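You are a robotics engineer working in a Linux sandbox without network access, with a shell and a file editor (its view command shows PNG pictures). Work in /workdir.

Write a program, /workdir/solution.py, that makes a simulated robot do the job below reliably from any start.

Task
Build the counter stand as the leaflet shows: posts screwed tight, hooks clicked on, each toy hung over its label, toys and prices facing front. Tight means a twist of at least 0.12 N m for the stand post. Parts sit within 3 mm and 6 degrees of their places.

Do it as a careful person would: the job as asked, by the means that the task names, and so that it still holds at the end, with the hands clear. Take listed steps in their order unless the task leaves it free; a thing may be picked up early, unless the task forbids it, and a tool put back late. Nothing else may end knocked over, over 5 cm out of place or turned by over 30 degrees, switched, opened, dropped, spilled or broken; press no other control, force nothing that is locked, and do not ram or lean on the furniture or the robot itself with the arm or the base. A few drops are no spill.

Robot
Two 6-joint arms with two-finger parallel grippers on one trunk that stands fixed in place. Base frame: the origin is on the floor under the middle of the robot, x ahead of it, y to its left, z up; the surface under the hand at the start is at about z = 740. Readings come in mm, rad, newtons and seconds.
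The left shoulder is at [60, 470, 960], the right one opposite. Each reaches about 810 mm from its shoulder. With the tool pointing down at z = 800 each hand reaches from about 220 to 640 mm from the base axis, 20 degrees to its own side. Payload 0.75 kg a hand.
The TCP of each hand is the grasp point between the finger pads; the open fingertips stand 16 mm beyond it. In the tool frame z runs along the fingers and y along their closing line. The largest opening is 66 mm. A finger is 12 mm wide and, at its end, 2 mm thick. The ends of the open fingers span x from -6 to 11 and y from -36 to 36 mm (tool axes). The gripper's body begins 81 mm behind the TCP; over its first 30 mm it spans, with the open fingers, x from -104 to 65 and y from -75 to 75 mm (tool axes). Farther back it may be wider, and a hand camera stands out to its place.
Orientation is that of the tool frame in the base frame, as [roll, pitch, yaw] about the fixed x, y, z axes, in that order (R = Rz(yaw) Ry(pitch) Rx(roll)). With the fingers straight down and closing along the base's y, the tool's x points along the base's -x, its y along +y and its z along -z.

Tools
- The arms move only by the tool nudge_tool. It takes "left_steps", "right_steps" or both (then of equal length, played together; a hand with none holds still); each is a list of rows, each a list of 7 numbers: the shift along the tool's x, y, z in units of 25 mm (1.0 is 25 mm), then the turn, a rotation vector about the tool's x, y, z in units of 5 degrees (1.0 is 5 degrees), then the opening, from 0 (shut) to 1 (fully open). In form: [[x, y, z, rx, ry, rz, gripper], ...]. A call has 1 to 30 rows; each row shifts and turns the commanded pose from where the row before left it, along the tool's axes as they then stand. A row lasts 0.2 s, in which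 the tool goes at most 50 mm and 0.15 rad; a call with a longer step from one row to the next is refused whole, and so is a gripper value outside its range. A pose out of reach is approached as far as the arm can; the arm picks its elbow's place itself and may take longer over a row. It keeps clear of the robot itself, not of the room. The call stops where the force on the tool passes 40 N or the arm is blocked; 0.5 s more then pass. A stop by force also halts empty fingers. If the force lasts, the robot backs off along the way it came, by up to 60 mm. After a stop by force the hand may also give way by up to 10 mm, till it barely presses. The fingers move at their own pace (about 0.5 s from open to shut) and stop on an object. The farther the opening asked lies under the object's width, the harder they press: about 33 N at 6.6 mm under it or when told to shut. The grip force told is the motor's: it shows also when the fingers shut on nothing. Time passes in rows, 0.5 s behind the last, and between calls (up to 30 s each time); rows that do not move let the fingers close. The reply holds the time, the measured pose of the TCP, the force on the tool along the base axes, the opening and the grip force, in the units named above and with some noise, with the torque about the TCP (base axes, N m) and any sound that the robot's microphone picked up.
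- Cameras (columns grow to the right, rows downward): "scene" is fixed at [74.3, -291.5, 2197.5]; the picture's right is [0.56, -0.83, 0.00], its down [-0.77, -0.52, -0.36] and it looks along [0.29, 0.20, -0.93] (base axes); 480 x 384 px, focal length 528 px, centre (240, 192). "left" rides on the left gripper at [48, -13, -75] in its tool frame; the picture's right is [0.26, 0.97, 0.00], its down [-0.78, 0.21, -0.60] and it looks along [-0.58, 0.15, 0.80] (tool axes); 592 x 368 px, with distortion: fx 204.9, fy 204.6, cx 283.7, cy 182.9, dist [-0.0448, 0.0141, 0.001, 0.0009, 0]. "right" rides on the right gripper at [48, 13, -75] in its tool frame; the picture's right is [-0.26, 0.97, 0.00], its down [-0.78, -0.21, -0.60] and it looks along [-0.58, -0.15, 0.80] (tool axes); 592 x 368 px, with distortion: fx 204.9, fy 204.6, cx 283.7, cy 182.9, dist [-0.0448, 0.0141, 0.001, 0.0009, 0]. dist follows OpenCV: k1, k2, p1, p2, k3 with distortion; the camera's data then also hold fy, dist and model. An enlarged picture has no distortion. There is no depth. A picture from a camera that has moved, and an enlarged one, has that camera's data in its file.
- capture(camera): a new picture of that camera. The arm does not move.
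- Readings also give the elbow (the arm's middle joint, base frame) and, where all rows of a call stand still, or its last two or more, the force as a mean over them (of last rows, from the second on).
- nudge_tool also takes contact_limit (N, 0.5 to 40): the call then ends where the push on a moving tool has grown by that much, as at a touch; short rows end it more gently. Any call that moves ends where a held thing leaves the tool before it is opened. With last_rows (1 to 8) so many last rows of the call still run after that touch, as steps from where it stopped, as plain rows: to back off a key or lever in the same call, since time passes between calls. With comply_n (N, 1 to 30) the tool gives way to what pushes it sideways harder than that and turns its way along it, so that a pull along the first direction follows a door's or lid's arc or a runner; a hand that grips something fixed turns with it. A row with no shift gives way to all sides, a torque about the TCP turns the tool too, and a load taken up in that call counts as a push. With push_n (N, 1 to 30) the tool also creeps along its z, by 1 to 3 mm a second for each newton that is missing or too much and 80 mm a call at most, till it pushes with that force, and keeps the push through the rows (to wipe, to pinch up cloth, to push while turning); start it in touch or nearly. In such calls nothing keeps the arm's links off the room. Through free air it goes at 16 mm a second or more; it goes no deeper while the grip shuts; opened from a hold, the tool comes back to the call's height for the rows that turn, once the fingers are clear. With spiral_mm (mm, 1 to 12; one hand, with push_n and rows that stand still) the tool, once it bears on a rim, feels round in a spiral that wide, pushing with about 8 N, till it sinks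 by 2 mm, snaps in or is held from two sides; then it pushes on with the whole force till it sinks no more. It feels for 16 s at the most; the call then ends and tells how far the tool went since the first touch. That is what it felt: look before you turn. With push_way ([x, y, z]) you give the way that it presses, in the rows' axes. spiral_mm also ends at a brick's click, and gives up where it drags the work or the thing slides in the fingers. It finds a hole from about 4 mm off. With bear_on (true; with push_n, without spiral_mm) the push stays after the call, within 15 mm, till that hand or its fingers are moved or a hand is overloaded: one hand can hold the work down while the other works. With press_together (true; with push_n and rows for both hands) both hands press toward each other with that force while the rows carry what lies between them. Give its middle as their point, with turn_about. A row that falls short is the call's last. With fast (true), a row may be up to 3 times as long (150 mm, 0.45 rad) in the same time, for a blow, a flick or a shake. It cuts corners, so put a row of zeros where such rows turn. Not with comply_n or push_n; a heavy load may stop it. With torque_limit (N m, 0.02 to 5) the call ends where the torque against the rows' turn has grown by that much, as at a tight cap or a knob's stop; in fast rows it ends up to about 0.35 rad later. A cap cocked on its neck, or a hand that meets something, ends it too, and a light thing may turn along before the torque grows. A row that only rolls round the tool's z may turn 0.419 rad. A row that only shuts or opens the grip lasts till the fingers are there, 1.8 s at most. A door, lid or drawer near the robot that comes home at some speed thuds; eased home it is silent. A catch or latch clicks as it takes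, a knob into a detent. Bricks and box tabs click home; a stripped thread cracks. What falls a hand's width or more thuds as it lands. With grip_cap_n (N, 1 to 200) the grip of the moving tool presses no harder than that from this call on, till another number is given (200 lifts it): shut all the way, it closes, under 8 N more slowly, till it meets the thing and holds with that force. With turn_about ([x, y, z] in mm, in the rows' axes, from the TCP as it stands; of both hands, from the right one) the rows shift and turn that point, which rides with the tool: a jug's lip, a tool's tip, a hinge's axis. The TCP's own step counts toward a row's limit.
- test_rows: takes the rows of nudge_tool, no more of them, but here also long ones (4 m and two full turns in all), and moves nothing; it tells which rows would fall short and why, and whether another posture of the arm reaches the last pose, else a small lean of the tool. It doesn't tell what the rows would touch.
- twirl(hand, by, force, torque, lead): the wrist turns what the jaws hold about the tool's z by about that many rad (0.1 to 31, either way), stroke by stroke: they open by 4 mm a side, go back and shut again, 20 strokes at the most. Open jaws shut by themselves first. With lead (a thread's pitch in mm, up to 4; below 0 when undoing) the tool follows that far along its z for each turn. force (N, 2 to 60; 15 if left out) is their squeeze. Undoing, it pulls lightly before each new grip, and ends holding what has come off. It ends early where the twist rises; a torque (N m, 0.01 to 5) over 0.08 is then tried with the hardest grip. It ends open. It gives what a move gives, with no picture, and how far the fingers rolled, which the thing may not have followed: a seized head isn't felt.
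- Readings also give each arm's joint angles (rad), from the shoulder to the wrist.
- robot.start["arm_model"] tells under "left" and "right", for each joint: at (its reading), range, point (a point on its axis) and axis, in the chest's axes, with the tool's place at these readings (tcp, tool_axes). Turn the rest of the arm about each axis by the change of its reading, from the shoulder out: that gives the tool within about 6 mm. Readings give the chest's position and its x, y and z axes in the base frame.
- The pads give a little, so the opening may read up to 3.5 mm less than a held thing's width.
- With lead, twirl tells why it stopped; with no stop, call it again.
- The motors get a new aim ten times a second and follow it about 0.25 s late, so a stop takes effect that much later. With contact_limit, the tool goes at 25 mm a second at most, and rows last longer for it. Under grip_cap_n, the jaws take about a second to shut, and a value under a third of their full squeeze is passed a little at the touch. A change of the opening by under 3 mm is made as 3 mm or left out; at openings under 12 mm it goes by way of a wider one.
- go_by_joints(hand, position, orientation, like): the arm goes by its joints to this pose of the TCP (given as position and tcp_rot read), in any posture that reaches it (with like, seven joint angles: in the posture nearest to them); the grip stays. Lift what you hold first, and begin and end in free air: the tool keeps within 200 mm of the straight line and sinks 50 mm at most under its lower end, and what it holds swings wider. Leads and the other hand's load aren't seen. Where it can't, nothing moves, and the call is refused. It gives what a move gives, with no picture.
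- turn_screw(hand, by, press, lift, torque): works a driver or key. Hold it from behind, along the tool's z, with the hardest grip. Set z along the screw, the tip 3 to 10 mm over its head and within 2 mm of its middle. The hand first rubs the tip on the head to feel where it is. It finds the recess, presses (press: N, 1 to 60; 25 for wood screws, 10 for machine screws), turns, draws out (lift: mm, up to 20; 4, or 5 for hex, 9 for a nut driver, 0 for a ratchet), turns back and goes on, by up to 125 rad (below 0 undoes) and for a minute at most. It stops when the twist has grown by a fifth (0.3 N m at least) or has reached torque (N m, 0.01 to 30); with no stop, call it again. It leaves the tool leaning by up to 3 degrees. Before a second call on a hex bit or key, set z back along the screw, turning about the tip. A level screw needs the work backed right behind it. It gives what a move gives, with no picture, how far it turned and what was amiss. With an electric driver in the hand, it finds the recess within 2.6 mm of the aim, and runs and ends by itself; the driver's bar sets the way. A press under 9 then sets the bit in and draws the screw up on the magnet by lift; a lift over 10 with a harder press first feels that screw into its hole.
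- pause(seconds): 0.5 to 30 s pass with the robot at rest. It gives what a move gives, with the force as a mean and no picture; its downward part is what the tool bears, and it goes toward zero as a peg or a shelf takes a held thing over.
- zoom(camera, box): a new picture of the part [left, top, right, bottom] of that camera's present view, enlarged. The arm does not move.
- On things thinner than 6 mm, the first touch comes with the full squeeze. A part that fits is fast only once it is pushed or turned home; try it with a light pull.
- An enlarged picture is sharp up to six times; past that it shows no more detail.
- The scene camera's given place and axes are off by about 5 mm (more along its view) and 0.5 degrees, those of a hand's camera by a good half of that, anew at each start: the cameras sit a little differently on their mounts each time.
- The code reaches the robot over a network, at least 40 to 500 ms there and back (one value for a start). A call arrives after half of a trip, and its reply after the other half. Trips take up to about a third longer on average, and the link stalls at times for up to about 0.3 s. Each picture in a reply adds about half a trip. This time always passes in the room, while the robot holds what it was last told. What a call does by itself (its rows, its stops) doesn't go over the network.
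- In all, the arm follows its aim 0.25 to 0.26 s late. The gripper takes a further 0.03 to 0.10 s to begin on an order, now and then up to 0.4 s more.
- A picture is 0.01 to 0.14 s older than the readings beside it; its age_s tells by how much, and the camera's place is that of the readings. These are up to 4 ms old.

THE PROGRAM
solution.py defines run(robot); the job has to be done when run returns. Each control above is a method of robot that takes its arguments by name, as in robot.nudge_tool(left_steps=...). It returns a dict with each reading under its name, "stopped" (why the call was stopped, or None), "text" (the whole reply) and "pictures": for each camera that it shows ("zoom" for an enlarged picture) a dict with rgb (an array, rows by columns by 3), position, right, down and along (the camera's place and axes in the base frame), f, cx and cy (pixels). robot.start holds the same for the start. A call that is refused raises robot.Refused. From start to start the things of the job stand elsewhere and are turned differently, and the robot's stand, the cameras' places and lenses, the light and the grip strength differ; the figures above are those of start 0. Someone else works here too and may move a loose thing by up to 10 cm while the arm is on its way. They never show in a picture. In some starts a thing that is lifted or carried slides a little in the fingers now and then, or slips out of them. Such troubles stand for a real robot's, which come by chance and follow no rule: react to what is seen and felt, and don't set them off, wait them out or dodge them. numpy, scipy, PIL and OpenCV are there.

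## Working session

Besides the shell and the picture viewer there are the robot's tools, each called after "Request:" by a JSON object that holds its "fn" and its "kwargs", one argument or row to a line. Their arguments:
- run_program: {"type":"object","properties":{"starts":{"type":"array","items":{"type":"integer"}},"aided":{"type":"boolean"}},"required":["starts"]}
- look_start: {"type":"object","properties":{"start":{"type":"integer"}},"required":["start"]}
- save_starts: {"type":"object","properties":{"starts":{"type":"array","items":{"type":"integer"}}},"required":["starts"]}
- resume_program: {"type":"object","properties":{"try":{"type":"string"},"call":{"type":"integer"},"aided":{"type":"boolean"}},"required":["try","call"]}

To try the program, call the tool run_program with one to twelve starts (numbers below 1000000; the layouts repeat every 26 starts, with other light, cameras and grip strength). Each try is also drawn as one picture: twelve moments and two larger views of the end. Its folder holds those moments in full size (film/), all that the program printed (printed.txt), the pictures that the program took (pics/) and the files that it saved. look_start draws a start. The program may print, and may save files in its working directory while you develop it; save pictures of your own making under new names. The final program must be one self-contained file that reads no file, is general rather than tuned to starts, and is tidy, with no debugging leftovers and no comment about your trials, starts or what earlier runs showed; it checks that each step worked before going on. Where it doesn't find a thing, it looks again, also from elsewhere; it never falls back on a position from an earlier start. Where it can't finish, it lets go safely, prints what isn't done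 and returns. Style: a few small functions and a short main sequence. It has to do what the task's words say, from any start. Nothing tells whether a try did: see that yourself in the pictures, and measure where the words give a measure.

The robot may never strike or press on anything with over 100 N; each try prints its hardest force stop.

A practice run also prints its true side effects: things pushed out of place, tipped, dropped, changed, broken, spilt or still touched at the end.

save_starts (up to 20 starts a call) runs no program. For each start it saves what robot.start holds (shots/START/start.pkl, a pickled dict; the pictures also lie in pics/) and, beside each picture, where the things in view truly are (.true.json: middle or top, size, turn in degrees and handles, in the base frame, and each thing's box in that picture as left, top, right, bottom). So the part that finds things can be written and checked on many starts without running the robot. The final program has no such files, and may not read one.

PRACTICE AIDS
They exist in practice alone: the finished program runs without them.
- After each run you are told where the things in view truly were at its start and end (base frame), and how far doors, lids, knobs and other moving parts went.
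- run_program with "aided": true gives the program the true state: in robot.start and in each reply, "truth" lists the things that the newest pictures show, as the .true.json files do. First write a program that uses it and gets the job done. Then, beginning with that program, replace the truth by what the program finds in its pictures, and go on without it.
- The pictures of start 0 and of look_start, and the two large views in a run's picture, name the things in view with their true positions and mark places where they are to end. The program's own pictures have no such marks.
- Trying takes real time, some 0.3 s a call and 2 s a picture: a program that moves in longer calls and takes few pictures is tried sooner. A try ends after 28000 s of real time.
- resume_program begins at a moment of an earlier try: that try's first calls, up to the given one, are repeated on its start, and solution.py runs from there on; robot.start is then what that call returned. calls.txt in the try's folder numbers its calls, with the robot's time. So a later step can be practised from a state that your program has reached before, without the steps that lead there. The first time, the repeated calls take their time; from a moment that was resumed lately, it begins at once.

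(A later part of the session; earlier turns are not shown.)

```bash
cd /workdir && cat src/50_arm.py src/60_world.py
```

```text
# ------------------------------------------------------------------------------------------------------- the arms

AXES = [2, 1, 1, 2, 1, 2]
LINKS = pose([(0, 0, 0), (0, 0, 0), (59.55, 0, 300), (0, 0, 300), (0, 0, 0), (0, 0, 0), (0, 0, 199.7)])
SPINS = np.pad(np.cross(np.eye(3), np.eye(3)[AXES, None]), [(0, 0), (0, 1), (0, 1)])
LOWEST, HIGHEST = np.array([-2.4, -1.5, 0.55, -3.0, 0.22, -3.0]), np.array([2.4, 1.2, 2.85, 3.0, 2.15, 3.0])
STIFFNESS = np.array([43, 265, 227, 78, 37, 10.4]) * 1000
WEIGHTS = [(1, 7.8, (20, 0, 200)), (2, 4.9, (0, 0, 100)), (3, 3.9, (0, 0, -50)), (5, 6.9, (-9, 0, 91))]
CAMERA_PLACES = {"left": (48.2, -13.0, -74.8), "right": (48.05, 12.55, -75.4)}
WOBBLE = scatter(0.45, 0.08)
WIDEST = 66.0


def bends(joints):
    joints = joints[..., None, None]
    return np.eye(4) + np.sin(joints) * SPINS + (1 - np.cos(joints)) * (SPINS @ SPINS)


def chain(links, joints):
    """The poses of the six links and of the tool."""
    turns, poses = bends(joints), [np.eye(4)]
    for k in range(6):
        poses.append(poses[-1] @ links[k] @ turns[..., k, :, :])
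    return poses[1:] + [poses[-1] @ links[6]]


def joints_for(tool):
    """Joint angles of an ideal arm, elbow up and wrist bent forward, for a tool pose given from its shoulder."""
    x, y, z = np.moveaxis(tool[..., :3, 3] - LINKS[6, 2, 3] * tool[..., :3, 2], -1, 0)
    upper, fore, crook = norm(LINKS[2, :3, 3]), LINKS[3, 2, 3], np.arctan2(LINKS[2, 0, 3], LINKS[2, 2, 3])
    elbow = np.arccos(np.clip((x * x + y * y + z * z - upper ** 2 - fore ** 2) / (2 * upper * fore), -1, 1))
    lean = np.arctan2(np.hypot(x, y), z) - np.arctan2(fore * np.sin(elbow), upper + fore * np.cos(elbow))
    joints = np.stack([np.arctan2(y, x), lean - crook, elbow + crook, 0 * x, 0 * x, 0 * x], -1)
    rest = chain(LINKS, joints)[2][..., :3, :3].swapaxes(-1, -2) @ tool[..., :3, :3]
    joints[..., 3] = np.arctan2(rest[..., 1, 2], rest[..., 0, 2])
    joints[..., 4] = np.arccos(rest[..., 2, 2].clip(-1, 1))
    joints[..., 5] = np.arctan2(rest[..., 2, 1], -rest[..., 2, 0])
    return joints


def levers(links, point):
    """The joints' torques for a unit force at a point and for a unit torque."""
    axes = np.stack([link[..., :3, axis] for link, axis in zip(links, AXES)], -2)
    return np.cross(axes, point[..., None, :] - np.stack([link[..., :3, 3] for link in links[:6]], -2)), axes


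def leeway(joints):
    return np.minimum(joints - LOWEST, HIGHEST - joints).min(-1)


def finger_balls():
    depths, *sides = np.array([(-z, *xs, *ys) for z, xs, ys in FINGER_SECTIONS]).T
    balls, z = [], 14.0
    while z > -75:
        left, right, inner, outer = (np.interp(-z, depths, side) for side in sides)
        r = (outer - inner) / 2
        balls += [(x, inner + r, z, r)
                  for x in np.linspace(left + 0.7 * r, right - 0.7 * r, 2 + int((right - left) / (2 * r + 3)))]
        z -= r + 2
    return np.vstack([balls, np.multiply(balls, [1, -1, 1, 1])])


FINGER_BALLS = finger_balls()
PALM_BALLS = np.array([*((x, y, -92, 19) for x in (-18, 8) for y in range(-63, 64, 21)),
                       *((x, y, z, 20) for x, z in [(51, -85), (45, -105), (-90, -106), (-90, -122), (-60, -108)]
                         for y in both(13)), *((-8, 0, z, 40) for z in (-125, -160, -200))], float)


def hand_balls(width):
    fingers = FINGER_BALLS + np.sign(FINGER_BALLS) * [0, 0.5, 0, 0] * np.asarray(width)[..., None, None]
    return np.concatenate([fingers, 0 * fingers[..., :1, :] + PALM_BALLS], -2)


def hand_shapes(tool, width):
    return [(PALM, tool)] + [(finger, tool @ pose(y * Y)) for finger, y in zip(FINGERS, both(width / 2))]


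def moved(transform, balls):
    centres = apply(transform, balls[..., :3])
    return np.concatenate([centres, 0 * centres[..., :1] + balls[..., 3:]], -1)


def clearance(balls, obstacles, enough=30.0):
    """For each set of balls, its least distance from the obstacles (shape, pose), but no more than `enough`."""
    flat = balls.reshape(-1, 4)
    gaps, columns = np.full(len(flat), enough), flat.T.copy()
    reach = columns[3] + enough
    for shape, placed in obstacles:
        axes = placed[:3, :3]
        middle, half = axes @ shape.middle + placed[:3, 3], abs(axes) @ (shape.high - shape.middle)
        near = np.flatnonzero(abs(columns[2] - middle[2]) < reach + half[2])
        for k in (1, 0):
            near = near[abs(columns[k, near] - middle[k]) < reach[near] + half[k]]
        if len(near):
            found = shape.distance((flat[near, :3] - placed[:3, 3]) @ axes) - flat[near, 3]
            gaps[near] = np.minimum(gaps[near], found)
    return gaps.reshape(balls.shape[:-1]).min(-1)


class Camera(Frame):
    def __init__(self, belief, name, data, arm=None):
        self.name, self.arm, self.told = name, arm, camera_pose(data)
        self.focal, self.centre = data["f"], np.array([data["cx"], data["cy"]])
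        self.size = np.array(data["rgb"].shape[1::-1])
        if arm:
            self.told = pose(CAMERA_PLACES[name], turn_of(inv(arm.tool.pose) @ self.told))
        super().__init__(belief, arm and arm.tool, self.told, scatter(2.5, 0.3) if arm else scatter((5, 5, 10), 0.5))

    def covers(self, point):
        x, y, z = apply(inv(self.pose), point)
        return (np.abs([x, y]) * self.focal < 0.65 * self.size * z).all()


class Arm:
    """An arm whose true geometry is learnt from pictures, and whose sag and stiction are learnt as it moves."""

    def __init__(self, world, side):
        self.world, self.side, self.sign = world, side, 1 if side == "left" else -1
        self.shoulder = pose((60, 470 * self.sign, 960))
        self.links = [Frame(world.belief, None, self.shoulder, scatter(7, (0.4, 0.4, 1)))]
        for link, axis, offset in zip(LINKS[1:], AXES[1:], (0.7, 0.7, 3, 3, 3)):
            cov = scatter(1, 0.2 + offset * np.eye(3)[axis])
            self.links.append(Frame(world.belief, self.links[-1], link, cov))
        self.tool = Frame(world.belief, self.links[-1], LINKS[6], WOBBLE)
        self.tips = Body(world.belief, "fingertips", FINGERTIPS)
        self.tips.put(self.tool, np.eye(4), scatter(0.1, 0.2))
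        self.read(world.robot.start)
        self.camera = Camera(world.belief, side, world.robot.start["pictures"][side], self)
        self.aim, self.astray, self.goal = self.reading, True, self.joints
        self.opening, self.held = WIDEST, None
        self.give = np.array([[0, -1.5, -1, 0, 0, 0], [0, -2.4, -2.7, -13, -7, 0], [4.5, 11, 6.7, 2, 2, 5]]).T / 1000
        self.give_cov = np.eye(3) * (abs(self.give[:, None]) / 4 + [0.002, 0, 0]) ** 2

    def read(self, reply):
        turn = Rotation.from_euler("xyz", reply[self.side + "_tcp_rot"]).as_rotvec()
        self.reading, self.width = pose(reply[self.side + "_position"], turn), reply[self.side + "_width"]
        self.force, self.moment = (np.array(reply[self.side + name]) for name in ("_wrist_force", "_moment"))
        self.bend_to(self.reading)

    def bend_to(self, reading):
        self.joints = joints_for(inv(self.shoulder) @ reading)
        for link, bend in zip(self.links, bends(self.joints)):
            link.joint = bend

    @property
    def other(self):
        return next(arm for arm in self.world.arms if arm is not self)

    def poses(self, joints):
        return chain([frame.local for frame in (*self.links, self.tool)], joints)

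    def solve(self, tool):
        """Joint angles for true tool poses; those out of reach come out with no leeway."""
        back = inv(self.links[0].local)
        joints = ideal = joints_for(back @ tool)
        for _ in range(3):
            joints = (joints + ideal - joints_for(back @ self.poses(joints)[6]) + np.pi) % (2 * np.pi) - np.pi
        return np.where(leeway(ideal)[..., None] > -0.12, joints, ideal)

    def shapes(self, joints=None, width=None):
        links = self.poses(self.joints if joints is None else joints)
        hand = hand_shapes(links[6], self.width if width is None else width)
        return [(UPPER_ARM, links[1]), (FOREARM, links[3])] + hand

    def room(self, joints, obstacles, width=None, load=None):
        """How far the arm, and the balls of a load in its tool, stay from the obstacles and from the arm itself."""
        links = self.poses(joints)
        hand = moved(links[6], hand_balls(self.width if width is None else width))
        if load is not None:
            hand = np.concatenate([moved(links[6], load), hand], -2)
        fore = moved(links[3], np.array([(0, 0, z, 40) for z in range(-300, 0, 50)]))
        inside = (hand[..., :-3, :3] - links[3][..., None, :3, 3]) @ links[3][..., :3, :3] - FOREARM.middle
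        own = (abs(inside) - FOREARM.high + FOREARM.middle).max(-1) - hand[..., :-3, 3] + 20
        return np.minimum(clearance(np.concatenate([hand, fore], -2), obstacles), own.min(-1))

    def effort(self, steps, obstacles, widths, least=0.8):
        """How awkward it is for the tool to pass through these poses in turn; infinite where it cannot."""
        joints = self.solve(np.array(steps))
        ease, swing = leeway(joints).min(0), abs(np.diff(joints, axis=0)).max((0, -1))
        able, gaps = (ease > 0) & (swing < 0.9), np.zeros(ease.shape)
        if able.any():
            gaps[able] = self.room(joints[:, able], obstacles, np.broadcast_to(widths, able.shape)[able]).min(0)
        return np.where(gaps > least, 3 * np.exp(-ease.clip(0) / 0.2) + swing + 4 * np.exp((least - gaps) / 3), np.inf)

    def load(self):
        return moved(self.held.local, self.held.balls) if self.held else None

    def give_terms(self, joints, ways):
        links = chain(LINKS, joints)
        gravity = sum(-weight * levers(links, apply(links[k], point))[0][..., 2] * (np.arange(6) <= k)
                      for k, weight, point in WEIGHTS) / 1000
        return np.stack(np.broadcast_arrays(1.0, gravity, ways), -1)

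    def command(self, joints, ways=0.0):
        """What the motors have to be told for joints that move these ways to get to these angles."""
        return joints + (self.give * self.give_terms(joints, ways)).sum(-1)

    def play(self, commands, **options):
        aims = [self.aim]
        for aim in self.shoulder @ chain(LINKS, commands)[6]:
            aims.extend(line(aims[-1], aim, 49)[1:])
        steps = inv(aims[:-1]) @ np.array(aims[1:])
        rows = np.c_[steps[:, :3, 3] / 25, turn_of(steps) / (5 * DEG), np.full(len(steps), self.opening / WIDEST)]
        for some in np.array_split(rows, 1 + (len(rows) - 1) // 30):
            self.send(some.tolist(), **options)
        self.aim = aims[-1]

    def send(self, rows, **options):
        reply = self.world.call("nudge_tool", **{self.side + "_steps": rows}, **options)
        if reply["stopped"]:
            self.aim, self.astray, self.goal = self.reading, True, self.joints
            raise Mishap(reply["stopped"])

    def grip(self, opening, **options):
        self.opening = float(np.clip(opening, 0, WIDEST))
        self.send([[0.0] * 6 + [self.opening / WIDEST]], **options)

    def open_to(self, opening):
        if abs(opening - self.opening) > 1:
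            self.grip(opening)

    def follow(self, path, pace=40.0, push=0.0, free=True, **options):
        """Goes along a path of joint angles at `pace` mm a row. `push` is added to the motors' aims at its end."""
        path = np.vstack([np.linspace(a, b, 16) for a, b in itertools.pairwise(path)])
        tools = chain(LINKS, path)[6]
        steps = twist_of(inv(tools[:-1]) @ tools[1:])
        lengths = np.max([norm(steps[:, :3], axis=1), 330 * norm(steps[:, 3:], axis=1),
                          200 * abs(np.diff(path, axis=0)).max(1)], 0) + 1e-6
        gone = np.cumsum(lengths) - lengths / 2
        rows = np.r_[0, np.cumsum(lengths / np.minimum(pace, 10 + np.minimum(gone, gone[-1] - gone)))]
        times = np.linspace(0, rows[-1], 2 + int(rows[-1]))
        joints = np.array([np.interp(times, rows, column) for column in path.T]).T
        ways = np.tanh(np.diff(joints, axis=0) / 0.0003)
        commands = self.command(np.vstack([joints, joints[[-1] * 3]]), np.vstack([ways[0], ways, ways[[-1, -1]], 0 * ways[0]]))
        commands[-4:] += push
        self.play(commands, **options)
        self.goal = joints[-1]
        self.arrive(norm(joints[-1] - joints[0]), ways[-1], free)

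    def arrive(self, distance, ways, free):
        """Forgets what held only for the last posture, and learns from where the joints came to rest."""
        kept = np.exp(-distance / 0.8)
        self.tool.local = LINKS[6] @ screw(kept * twist_of(inv(LINKS[6]) @ self.tool.local))
        self.tool.fade(kept)
        self.tool.loosen((1 - kept ** 2) * WOBBLE)
        self.give_cov[:, 0, 0] += (1 - kept ** 2) * 0.0015 ** 2 + 0.0004 ** 2
        if free:
            terms = self.give_terms(self.goal, ways)
            shared = (self.give_cov @ terms[..., None])[..., 0]
            gain = shared * (abs(ways) > 0.8)[:, None] / ((shared * terms).sum(1) + 0.0025 ** 2)[:, None]
            self.give += gain * (self.goal - self.joints).clip(-0.02, 0.02)[:, None]
            self.give_cov -= gain[..., None] * shared[:, None]

    def glide(self, tool, pace=12.0, **options):
        """Moves the tool along a straight line."""
        path = self.solve(line(self.tool.pose, tool, 10))
        if leeway(path).min() < -0.03 or abs(np.diff(path, axis=0)).max() > 0.5:
            raise NoWay(f"the {self.side} arm cannot follow a straight line here")
        self.follow(path, pace, **options)

    def settle(self, tool, point=(0, 0, 0), within=1.2):
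        """Brings the tool, in free air, to a pose near by, until the given point of it is there."""
        for _ in range(5):
            miss = inv(tool) @ self.tool.pose
            if norm(apply(miss, point) - point, axis=-1).max() < within and norm(turn_of(miss)) < within / 120:
                return
            self.glide(tool)
            within *= 1.1

    def route(self, goal):
        """A short clear path of joint angles to the goal, found on a road map that grows as needed."""
        obstacles, load = self.world.obstacles(self), self.load()
        ends = np.array([self.joints, goal])
        tools, gaps = self.poses(ends)[6], self.room(ends, obstacles, load=load)

        def is_clear(joints):
            away = norm(self.poses(joints)[6][:, None, :3, 3] - tools[:, :3, 3], axis=2)
            needed = np.minimum(np.minimum(gaps - 1, 0.7 * gaps) + 0.2 * (away - 30).clip(0), 25).min(1)
            return self.room(joints, obstacles, load=load) > needed

        nodes, checked = ends, {}
        for spread in (0, 0.5, 1, 1, 1.5, 2, 3):
            shifts = RANDOM.normal(0, 50 * spread, (10, 1, 3)) + np.linspace(40, 220, 10)[:, None, None] * Z
            between = ends[0] + RANDOM.random((12, 1)) * (ends[1] - ends[0]) - [0, 0.4 * spread, 0, 0, 0, 0]
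            new = np.vstack([self.solve((pose(shifts[::1 if spread else 3]) @ tools).reshape(-1, 4, 4)),
                             between + RANDOM.normal(0, 0.3 * spread, between.shape)][:2 if spread else 1])
            new = new[leeway(new) > 0]
            nodes = np.vstack([nodes, new[is_clear(new)]]) if len(new) else nodes
            lengths = norm((nodes[:, None] - nodes) * [600, 600, 450, 200, 250, 150], axis=2) + 30
            for _ in range(60):
                for edge in [edge for edge in checked if not checked[edge]]:
                    lengths[edge] = lengths[edge[::-1]] = 0
                before, way = dijkstra(lengths, indices=1, return_predecessors=True)[1], [0]
                while before[way[-1]] >= 0:
                    way.append(before[way[-1]])
                if len(way) == 1:
                    break
                for a, b in itertools.pairwise(way):
                    if (a, b) not in checked:
                        checked[a, b] = is_clear(np.linspace(nodes[a], nodes[b], int(lengths[a, b] / 22) + 3)).all()
                    if not checked[a, b]:
                        break
                else:
                    return nodes[way]
        raise NoWay(f"no clear way for the {self.side} arm")

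    def park(self):
        goal = self.solve(facing((40, 250 * self.sign, 1120), -Z, self.sign * X))
        if abs(goal - self.joints).max() > 0.1:
            self.travel(goal)

    def travel(self, goal):
        """Goes through free air to the given joint angles."""
        if self.astray:
            command = self.command(self.joints)
            self.aim, self.astray = self.shoulder @ chain(LINKS, command)[6], False
            like = np.insert(command * np.where(np.equal(AXES, 2), -self.sign, 1), 2, 0)
            self.world.call("go_by_joints", hand=self.side, position=self.aim[:3, 3].tolist(), like=like.tolist(),
                            orientation=Rotation.from_matrix(self.aim[:3, :3]).as_euler("xyz").tolist())
        self.follow(self.route(goal))
# ------------------------------------------------------------------------------------------------------- the world

class World:
    """The robot and all that is known about the table."""

    def __init__(self, robot):
        self.robot, self.belief, self.bodies, self.wanted, self.heard = robot, Belief(), [], set(), ""
        self.arms = [Arm(self, side) for side in ("left", "right")]
        self.scene = Camera(self.belief, "scene", robot.start["pictures"]["scene"])

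    def call(self, control, **arguments):
        try:
            reply = getattr(self.robot, control)(**arguments)
        except self.robot.Refused as refusal:
            raise Mishap(str(refusal)) from refusal
        if "left_position" in reply:
            self.heard += reply["text"]
            for arm in self.arms:
                arm.read(reply)
        return reply

    def things(self, *without):
        return [(body.shape, body.pose) for body in self.bodies if body.known and body not in without]

    def obstacles(self, arm, *without, alone=False):
        fixed = [(shape, np.eye(4)) for shape in TRUNK + KEEP_OUT] + self.things(arm.held, *without)
        if heights := [body.shape.high[2] - body.shape.low[2] for body in self.wanted if not body.known]:
            fixed.append((UNEXPLORED, pose(max(heights) * Z)))
        return fixed if alone else fixed + arm.other.shapes()

    def screens(self, camera, *without):
        arms = [part for arm in self.arms for part in arm.shapes() if arm is not camera.arm or part[0] is not PALM]
        return [(shape, np.eye(4)) for shape in TRUNK] + self.things(*without) + arms

    def snap(self, camera, centre, radius):
        """An enlarged picture of what lies within `radius` of `centre`."""
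        seen = apply(inv(camera.pose), centre)
        depth = max(seen[2], 10)
        share = np.clip(radius * camera.focal * norm(seen) / depth ** 2 / camera.size[1], 1 / 12, 1 / 2)
        half = camera.size * share
        return self.zoom(camera, np.clip(seen[:2] / depth * camera.focal + camera.centre, half, camera.size - half), half)

    def zoom(self, camera, pixel, half):
        data = self.call("zoom", camera=camera.name, box=np.r_[pixel - half, pixel + half].tolist())["pictures"]["zoom"]
        if camera.arm:
            camera.arm.bend_to(camera_pose(data) @ inv(camera.told))
        return Picture(data)

    def match(self, camera, picture, body):
        """Fits a body to a fresh picture. Returns the fit, and what it tells in the filter's terms."""
        expected, cov, jacobian = body.seen_from(camera)
        about, back = adjoint(pose(body.shape.middle)), inv(camera.pose)
        cov = 1.5 * cov + about @ scatter(0.7, 0.25) @ about.T
        screens = [(KNUCKLES, body.pose)] if body.shape is FINGERTIPS else self.screens(camera, body)
        fit = picture.fit(body.shape, expected, cov, [(shape, back @ placed) for shape, placed in screens])
        return fit, (jacobian, fit.weight, (fit.weight + inv(cov)) @ twist_of(inv(expected) @ fit.pose))

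    def measure(self, camera, picture, body, least=0.55):
        """Whether the body shows in the picture where it should. If so, its pose is taken in."""
        fit, news = self.match(camera, picture, body)
        shows = fit.share >= least and fit.surprise < 30
        if shows:
            self.belief.update(*news)
        return shows

    def look(self, camera, centre, radius, *bodies):
        picture = self.snap(camera, centre, radius)
        return [self.measure(camera, picture, body) for body in bodies]

    def free_arm(self, place):
        """The empty arm that is nearest to a place."""
        return min(self.arms, key=lambda arm: (arm.held is not None, norm(arm.shoulder[:3, 3] - place)))

    def lookouts(self, arm, spots, wanted, distance):
        """Yields joint angles at which an arm's camera sees the spots, from about that direction and distance."""
        centre, count = spots.mean(0), 2000
        ways = unit(unit(wanted) + RANDOM.normal(0, 1, (count, 3)) * RANDOM.random((count, 1)))
        distances = distance * np.exp(RANDOM.normal(0.15, 0.35, count))
        eyes, aside = centre + ways * distances[:, None], RANDOM.normal(-0.3 * X, (0.08, 0.2, 0), (count, 3))
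        cameras = facing(eyes, -ways, RANDOM.normal(0, 1, (count, 3))) @ pose(turn=aside)
        joints = arm.solve(cameras @ inv(arm.camera.local))
        costs = 3 * norm(ways - unit(wanted), axis=1) + 2 * abs(np.log(distances / distance))
        order = np.argsort(costs + 0.4 * norm(joints - arm.joints, axis=1))
        order, obstacles = order[leeway(joints[order]) > 0.05], self.obstacles(arm)
        screens = [part for part in obstacles if part[0].distance(apply(inv(part[1]), spots)).min() > 7]
        for some in map(np.array, itertools.batched(order, 20)):
            for k in some[arm.room(joints[some], obstacles, WIDEST) > 28]:
                if hidden(spots, eyes[k], screens).mean() < 0.25:
                    yield joints[k]

    def view(self, arm, spots, wanted, distance):
        for joints in itertools.islice(self.lookouts(arm, np.atleast_2d(spots), wanted, distance), 3):
            with contextlib.suppress(NoWay):
                arm.travel(joints)
                return arm.open_to(WIDEST)
        raise NoWay(f"the {arm.side} camera finds no place to look from")
```

```bash
cd /workdir && cat src/65_survey.py src/70_kinds.py src/90_main.py
```

```text
# -------------------------------------------------------------------------------------------- searching the table

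WORKPLACE = (200, -580), (830, 700)


def tiles(low, high, side):
    """The middles of tiles, at most so wide, that cover a stretch of the table."""
    return box(*(np.linspace(a, b, 1 + 2 * int(np.ceil((b - a) / side)))[1::2] for a, b in zip(low, high)), [TABLE])


class PlanView(Picture):
    """A stretch of the table as a camera would see it looking straight down, stitched at 1 mm a pixel."""

    def __init__(self, world, camera, low, high):
        self.pose, self.stretch = facing(camera.pose[:3, 3], -Z, -X), (low, high)
        low, high = np.subtract(low, (50, 130)), np.add(high, 130)
        size = (high - low)[::-1].astype(int)
        on_table = np.array([[0, -1, high[0]], [-1, 0, high[1]], [0, 0, TABLE], [0, 0, 1]])
        total = np.zeros((*size[::-1], 4), "f4")
        for spot in filter(camera.covers, tiles(low, high, 320)):
            picture = world.snap(camera, spot, 230)
            weight = np.outer(*(np.hanning(count) for count in picture.size[::-1]))[..., None] ** 2
            lens = np.r_[np.c_[np.eye(2) * picture.focal, picture.centre], [Z]]
            total += cv2.warpPerspective(np.dstack([picture.rgb * weight, weight]).astype("f4"),
                                         lens @ inv(camera.pose)[:3] @ on_table, size,
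                                         flags=cv2.WARP_INVERSE_MAP | cv2.INTER_LINEAR)
        x, y, z = np.r_[high, TABLE] - self.pose[:3, 3]
        super().__init__({"rgb": (total[..., :3] / (total[..., 3:] + 1e-20)).astype("u1"), "f": -z, "cx": y + 0.5,
                          "cy": x + 0.5})
        colour = np.log(cv2.GaussianBlur(self.rgb.astype("f4"), (0, 0), 0.8) + 8)
        self.taken = self.covered(world.screens(camera, *world.bodies)) | (total[..., 3] == 0)
        self.learn_colours(colour - colour.mean(2, keepdims=True))
        for thing in world.things():
            self.explain(*thing)

    def learn_colours(self, chroma):
        """Takes the commonest colour for the table's, and what lies beyond the table for hidden."""
        sample = RANDOM.choice(chroma[~self.taken], 1000)
        alike = norm(sample[:, None] - sample, axis=2) < 0.05
        self.tint = 1.41 * norm(chroma - sample[alike[alike.sum(1).argmax()]].mean(0), axis=2)
        table = cv2.erode((self.tint < 0.09).astype("u1"), np.ones((7, 7)))
        self.taken |= cv2.fillConvexPoly(table, cv2.convexHull(cv2.findNonZero(table)), 1) == 0

    def covered(self, screens):
        """Which pixels the screens (shape, pose in the room) take up."""
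        pixels = np.dstack(np.meshgrid(*((np.arange(n // 4) + 0.5) * n / (n // 4) - 0.5 for n in self.size)))
        points = apply(self.pose, np.insert(np.vstack(pixels) - self.centre, 2, self.focal, 1))
        mask = hidden(points, self.pose[:3, 3], screens, 4).reshape(pixels.shape[:2])
        return cv2.resize(mask.astype("f4"), self.size) > 0.4

    def likeness(self, shape):
        return (0.5 + np.minimum(self.tint - shape.tint[0], shape.tint[1] - self.tint) / 0.08).clip(0, 1)

    def explain(self, shape, placed):
        """Marks the pixels of a known thing, but not pale things that lie on a rack."""
        covered = self.covered([(shape, placed)])
        inner = cv2.erode(covered.astype("u1"), np.ones((17, 17))) * (shape in RACKS)
        self.taken |= covered & (self.tint > np.where(inner, WARM[0], PALE[0]))

    def evidence(self, shape, scale):
        """The edge maps, followed by a map of what may be the shape and one of what may be something else."""
        inside = 255 * self.likeness(shape)
        layers = np.dstack([inside, 255 - inside, 0 * inside]).astype("u1")
        layers[self.taken] = 110, 230, 255
        layers = cv2.resize(layers, None, fx=1 / scale, fy=1 / scale, interpolation=cv2.INTER_AREA)
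        inside, outside, _ = cv2.split(cv2.dilate(layers, np.ones((3, 3))))
        return np.r_[np.where(layers[..., 2] > 200, self.edges(scale) // 2 + 60, self.edges(scale)), [inside, outside]]

    def rate(self, windows, scale, shape, placed):
        """(score, pose) by the edges on a shape's outline and the colours on both sides of it."""
        eye = inv(placed)[:3, 3]
        points, ways = shape.outline(eye, 130 if scale > 1 else 250)
        beside = points + unit(np.cross(ways, points - eye)) * np.resize([-6, 1.4, 6, -1.4], (len(points), 1))
        on = shape.hides(2 * beside - eye, eye, 0)
        score, placed = self.slide(windows, scale, placed, (points, self.directions(placed, points, ways)),
                                   (beside[on], -2), (beside[~on], -1))
        return score * min(0.45 + 2 * on.mean(), 1), placed

    def proposals(self, shape):
        """(score, pose in the view) of the shape in each way that it can rest, at its best place in each tile."""
        scale, results = int(np.clip(shape.radius / 40, 2, 6)), []
        maps = self.evidence(shape, scale)
        for rest in shape.rests:
            corners = apply(rest, np.vstack(shape.ends))
            side = np.clip(7 * scale * (self.focal / corners[:, 2].max() - 1), 50, 220)
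            circle = 2 * np.pi / (len(shape.turns) if rest[2, 2] > 0.99 else 1)
            yaws = np.arange(0, circle, 2.5 * scale / norm(corners[:, :2], axis=1).max())
            windows = windows_on(maps, int(side / 2 / scale) + 2)
            results += [self.rate(windows, scale, shape, placed) for placed in
                        np.vstack(inv(self.pose) @ pose(tiles(*self.stretch, side), yaws[:, None, None] * Z) @ rest)]
        return sorted(results, key=lambda result: -result[0])

    def candidates(self, body, things, least):
        """Yields, for one place after another, the poses in which a body like this one may lie there."""
        shape, eye, back = body.shape, self.pose[:3, 3], inv(self.pose)
        left = [(1, back @ placed @ slot) for rack, placed in things for slot in STOWED.get((rack, shape), ())]
        left += self.proposals(shape)
        screens = [(CARD, back @ pose(6 * Z) @ placed) for thing, placed in things if thing is CARD]
        for _ in range(20):
            if not left or left[0][0] < least:
                return
            places = self.project(apply(np.array([placed for _, placed in left]), shape.middle))
            near, best, poses = norm(places - places[0], axis=1) < shape.radius / 2.5, left[0][0], []
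            for score, placed in itertools.compress(left, near):
                if score > 0.8 * best and len(poses) < 6 and all(shape.mismatch(placed, other) > 0.4 for other in poses):
                    poses.append(placed)
            left = left[1:] if best == 1 else list(itertools.compress(left, ~near))
            for _ in range(2):
                poses = [self.fit(shape, placed, body.doubt(self.pose @ placed, eye), screens).pose for placed in poses]
            windows = windows_on(self.evidence(shape, 1), 1)
            scores = [self.rate(windows, 1, shape, placed)[0] for placed in poses]
            note('CAND', body.name, round(best, 2), np.round(scores, 2), apply(self.pose @ poses[0], shape.middle).round())  # DEV
            if max(scores) > least:
                yield [self.pose @ poses[k] for k in np.argsort(scores)[::-1]]


def confirm(world, body, poses, eye):
    """Looks closely, from two sides, whether a body lies in one of these poses."""
    centre, radius = apply(poses[0], body.shape.middle), body.shape.radius
    arm = world.free_arm(centre)
    arm.other.park()

    def merit(placed):
        body.put(None, placed, body.doubt(placed, eye))
        return world.match(arm.camera, picture, body)[0].merit

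    for side in both(1):
        world.view(arm, centre, unit((arm.shoulder[:3, 3] - centre) * [1, 1, 0]) + 1.1 * side * Y + 2.2 * Z, 150 + radius)
        picture = world.snap(arm.camera, centre, radius + 30)
        if side < 0:
            placed = max(poses, key=merit) if len(poses) > 1 else poses[0]
            body.put(None, placed, body.doubt(placed, eye))
        if not world.measure(arm.camera, picture, body, 0.5):
            return False
    return True


def plan_views(world, near):
    """Yields views of the table: the scene camera's, and then those of the hands, beginning near a place."""
    for arm in world.arms:
        arm.park()
    yield PlanView(world, world.scene, *WORKPLACE)
    for spot in sorted(tiles(*WORKPLACE, 330), key=lambda spot: norm(spot - near)):
        arm = world.free_arm(spot)
        arm.other.park()
        with contextlib.suppress(NoWay):
            world.view(arm, spot, (-0.3, 0, 1), 430)
            yield PlanView(world, arm.camera, spot[:2] - 190, spot[:2] + 190)


def spot_in(world, view, bodies, least):
    """Looks in a plan view for some bodies of the same shape."""
    for poses in view.candidates(bodies[0], world.things(), least):
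        with contextlib.suppress(NoWay):
            bodies[0].known = confirm(world, bodies[0], poses, view.pose[:3, 3])
        note('CONFIRM', bodies[0].name, bodies[0].known, bodies[0].middle)  # DEV
        if bodies[0].known:
            view.explain(bodies[0].shape, bodies.pop(0).pose)
        if not bodies:
            return


def find(world, bodies):
    """Searches the table for the bodies. Till they are found, the hands keep higher than they may stand."""
    for body in bodies:
        body.known = False
    world.wanted.update(bodies)
    try:
        for view in plan_views(world, bodies[0].middle):
            cv2.imwrite('plan%d.jpg' % DBG.n, view.rgb[..., ::-1])  # DEV
            for least, shape in itertools.product((0.53, 0.34), dict.fromkeys(body.shape for body in bodies)):
                if missing := [body for body in bodies if body.shape is shape and not body.known]:
                    spot_in(world, view, missing, 0.34 if shape is LEAFLET else least)
            if all(body.known for body in bodies):
                return True
        return False
    finally:
        world.wanted -= set(bodies)


def calibrate(world, distance, ways):
    """Lets each hand look at the base from these directions, and at its own fingertips."""
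    base = world.base
    for arm in world.arms:
        arm.other.park()
        for way in ways:
            with contextlib.suppress(NoWay):
                world.view(arm, apply(base.pose, box(both(100), both(40), [30])), np.multiply(way, [1, arm.sign, 1]), distance)
                world.look(arm.camera, base.middle, 70 + 0.4 * distance, base)
        world.measure(arm.camera, world.snap(arm.camera, arm.tool.pose[:3, 3], 45), arm.tips, 0.4)
    world.arms[1].park()
    world.look(world.scene, base.middle, 220, base)
# ------------------------------------------------------------------------------------------- how parts are handled

BACK = pose(-45 * Z)
TIGHT = 0.12


def pinches(point, closing, ahead, tilts, width, cost=0.0, depth=8.0):
    """Grips (tool pose, width, cost) whose tips reach `depth` mm past a point, tilted about the closing line."""
    return [(facing(point, apply(pose(turn=tilt * DEG * closing), ahead), side * closing)
             @ pose((-3.5, 0, depth - 15.5)), width, cost) for tilt in tilts for side in both(1)]


def opening_for(width):
    return np.minimum(width + 13, WIDEST)


class Kind:
    """A sort of part: its grips, its `way` into its seat, the `spots` that meet the seat, and its symmetry."""

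    def __init__(self, shape, grips, way, spots, leans=(0,)):
        self.shape, self.balls, self.way, self.spots = shape, shape.balls(9), way, np.array(spots, float)
        self.turns, self.leans = shape.turns, np.array(leans) * DEG
        tools, widths, costs = (np.array(column) for column in zip(*grips))
        hands = moved(tools @ pose(-Z * [[[0]], [[15]], [[30]]]), hand_balls(opening_for(widths)))
        kept = clearance(hands, [(shape, np.eye(4))]).min(0) > 1.5
        self.grips, self.widths, self.costs = self.turns[:, None] @ tools[kept], widths[kept], costs[kept]

    def handover_costs(self, grip, width):
        """For each grip of a second hand, how near it comes to the hand that has the given grip."""
        giver = [part for back in (0, 20, 45) for part in hand_shapes(grip @ pose(-back * Z), opening_for(width))]
        hands = moved(np.array([self.grips, self.grips @ pose(-25 * Z)]), hand_balls(opening_for(self.widths)))
        gaps = clearance(hands, giver + hand_shapes(grip, width), 16).min(0)
        return np.where(gaps > 5, 6 - gaps / 8 + self.costs, np.inf)

    def handovers(self):
        return np.array([self.handover_costs(*grip).min(0) for grip in zip(self.grips[0], self.widths)])


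class Part(Body):
    """A body that belongs at the pose `seat` of another body, its `host`. It may lie `propped` up."""
    propped = 9.0

    def __init__(self, belief, name, kind, host=None, seat=None):
        super().__init__(belief, name, kind.shape)
        self.kind, self.balls, self.host, self.seat = kind, kind.balls, host, seat

    def way(self, run_up=0):
        """The poses by which the part goes into its seat, after one that lies `run_up` mm before them."""
        steps = self.kind.way
        if run_up:
            steps = np.array([pose(run_up * unit(steps[0, :3, 3] - steps[1, :3, 3])) @ steps[0], *steps])
        return self.host.pose @ steps @ self.seat

    def misfit(self):
        error = inv(self.host.pose @ self.seat @ self.kind.turns) @ self.pose
        error = error[norm(turn_of(error), axis=1).argmin()]
        return (apply(self.pose, self.kind.spots) - apply(self.pose @ inv(error), self.kind.spots)) @ self.host.pose[:3, :3], turn_of(error) / DEG


def post_grips():
    for z, width, cost in ((50, 20, 0.5), (120, 20, 0), (185, 12, 2)):
        yield from pinches(z * Z, Y, X, (-30, 0, 20, 35, 50, 60), width, cost, 12)
    yield from pinches(13 * Z, Y, X, (30, 36, 42), 28, 4, 6)


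def bar_grips():
    for x in (-85, -42, -18, 0, 18, 42, 85):
        yield from pinches((x, -11.75, 12), Y, -Z, (-45, -38, -20, 0, 20, 38, 45), 3.5, abs(x) / 30, 7)
    for x, side in itertools.product((-85, -42, 0, 42, 85), both(1)):
        yield from pinches((x, -11.75, 11), Z, side * Y, (-35, 0, 35), 22, 1 + abs(x) / 60)


def header_grips():
    for x in range(-100, 101, 25):
        yield from pinches((x, 0, 48), Y, -Z, (0, 20, 32, 42), 4, abs(x) / 30, 13)
    for x in (-50, 0, 50):
        yield from pinches((x, 0, 30), Z, Y, (-35, 0, 35), 60, 4, 6)


def hook_grips():
    for roll in range(-100, 101, 25):
        closing, ahead = apply(pose(turn=roll * DEG * Y), [X, -Z])
        for y in (-30, -56):
            yield from pinches((0, y, 11.8), closing, ahead, (-40, -20, 0, 20, 40), 3, abs(roll) / 100 - y / 60, 7)
    yield from pinches((0, -81.3, 22), Y, -Z, (-90, -45, 0, 45, 90), 2.7, 2, 5)
    yield from pinches((0, 0, -6), X, -Z, range(-180, 1, 30), 24, 1, 6)


def card_grips():
    for side in both(1):
        for x, z, tilts, cost in ((26, 47, range(-15, 106, 15), 0), (26, 32, (60, 90, 120), 0),
                                  (30, -49, range(75, 196, 30), 1)):
            yield from pinches((side * x, 0, z), side * Y, -Z, tilts, 1.6, cost, 7 - 2 * cost)
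    yield from pinches((0, -12, -13), X, Y, (-40, 0, 40), 46, 4, 7)


def price_grips():
    for x in (-15, 0, 15):
        yield from pinches((x, 0, 15), Y, -Z, range(-100, 101, 20), 11, abs(x) / 15, 7)
    yield from pinches((0, 0, 15), X, -Z, range(-180, 180, 30), 52, 1.5, 3)


def drop_way(*heights):
    return pose(np.outer(heights, Z))


POSTS = Kind(POST, post_grips(), drop_way(17, 3), [(0, 0, 0)])
BARS = Kind(BAR, bar_grips(), drop_way(82, 62, 30, 0), [(x, 0, 0) for x in STUDS])
HEADERS = Kind(HEADER, header_grips(), drop_way(33, 14, 0), [(x, 0, 0) for x in STUDS])
HOOKS = Kind(HOOK, hook_grips(), drop_way(24, 10, 0), [(0, 0, -15)])
PRICES = Kind(PRICE, price_grips(), drop_way(20, 8, 0), [(0, 0, 0)])
CARDS = Kind(CARD, card_grips(), pose([(0, -46, 8), (0, -38, 8), (0, -28, 3), (0, 0, 3), (0, 0, 1)]), [(0, 0, 43)],
             leans=(0, -20, 20, -35, 35, -45, 45))
# ------------------------------------------------------------------------------------------------------ the job

def lay_out(world):
    """Lists the things on the table, each part with its seat."""
    part = functools.partial(Part, world.belief)
    base = world.base = Body(world.belief, "base", BASE)
    posts = [part("post", POSTS, base, pose((x, 42, 12))) for x in STUDS]
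    bar, header = part("bar", BARS, base, pose((0, 42, 154))), part("header", HEADERS, base, pose((0, 42, 208)))
    hooks = [part("hook", HOOKS, bar, pose((x, -11.75, 22), 1.5 * DEG * X)) for x in SLOTS]
    cards = [part("card", CARDS, hook, pose((0, -38, -13), 6 * DEG * X) @ pose(-47 * Z)) for hook in hooks]
    prices = [part("price holder", PRICES, hook, pose((0, -81.35, 13.2))) for hook in hooks]
    others = [Body(world.belief, "leaflet", LEAFLET), *(Body(world.belief, "rack", rack) for rack in RACKS[::-1])]
    world.bodies = [base, others[0], header, bar, *others[1:], *posts, *cards, *prices, *hooks]
    world.wanted.update(world.bodies)
    return [*posts, bar, *hooks, *cards, *prices, header]


def explore(world):
    for arm in world.arms:
        arm.glide(pose(max(1100 - arm.tool.pose[2, 3], 20) * Z) @ arm.tool.pose, free=False)
    if not find(world, [world.base]):
        raise Mishap("the base is nowhere to be seen")
    calibrate(world, 430, [(-0.3, 0.4, 1), (-0.7, 0.1, 1), (-0.3, 0.8, 1)])
    find(world, world.bodies[1:])
    calibrate(world, 240, [(-1, 0.2, 1), (-0.6, 1, 0.6), (-1, -0.3, 0.5), (0, 0, 1), (-1, 0.5, 0.4), (0, 1, 1)])
```

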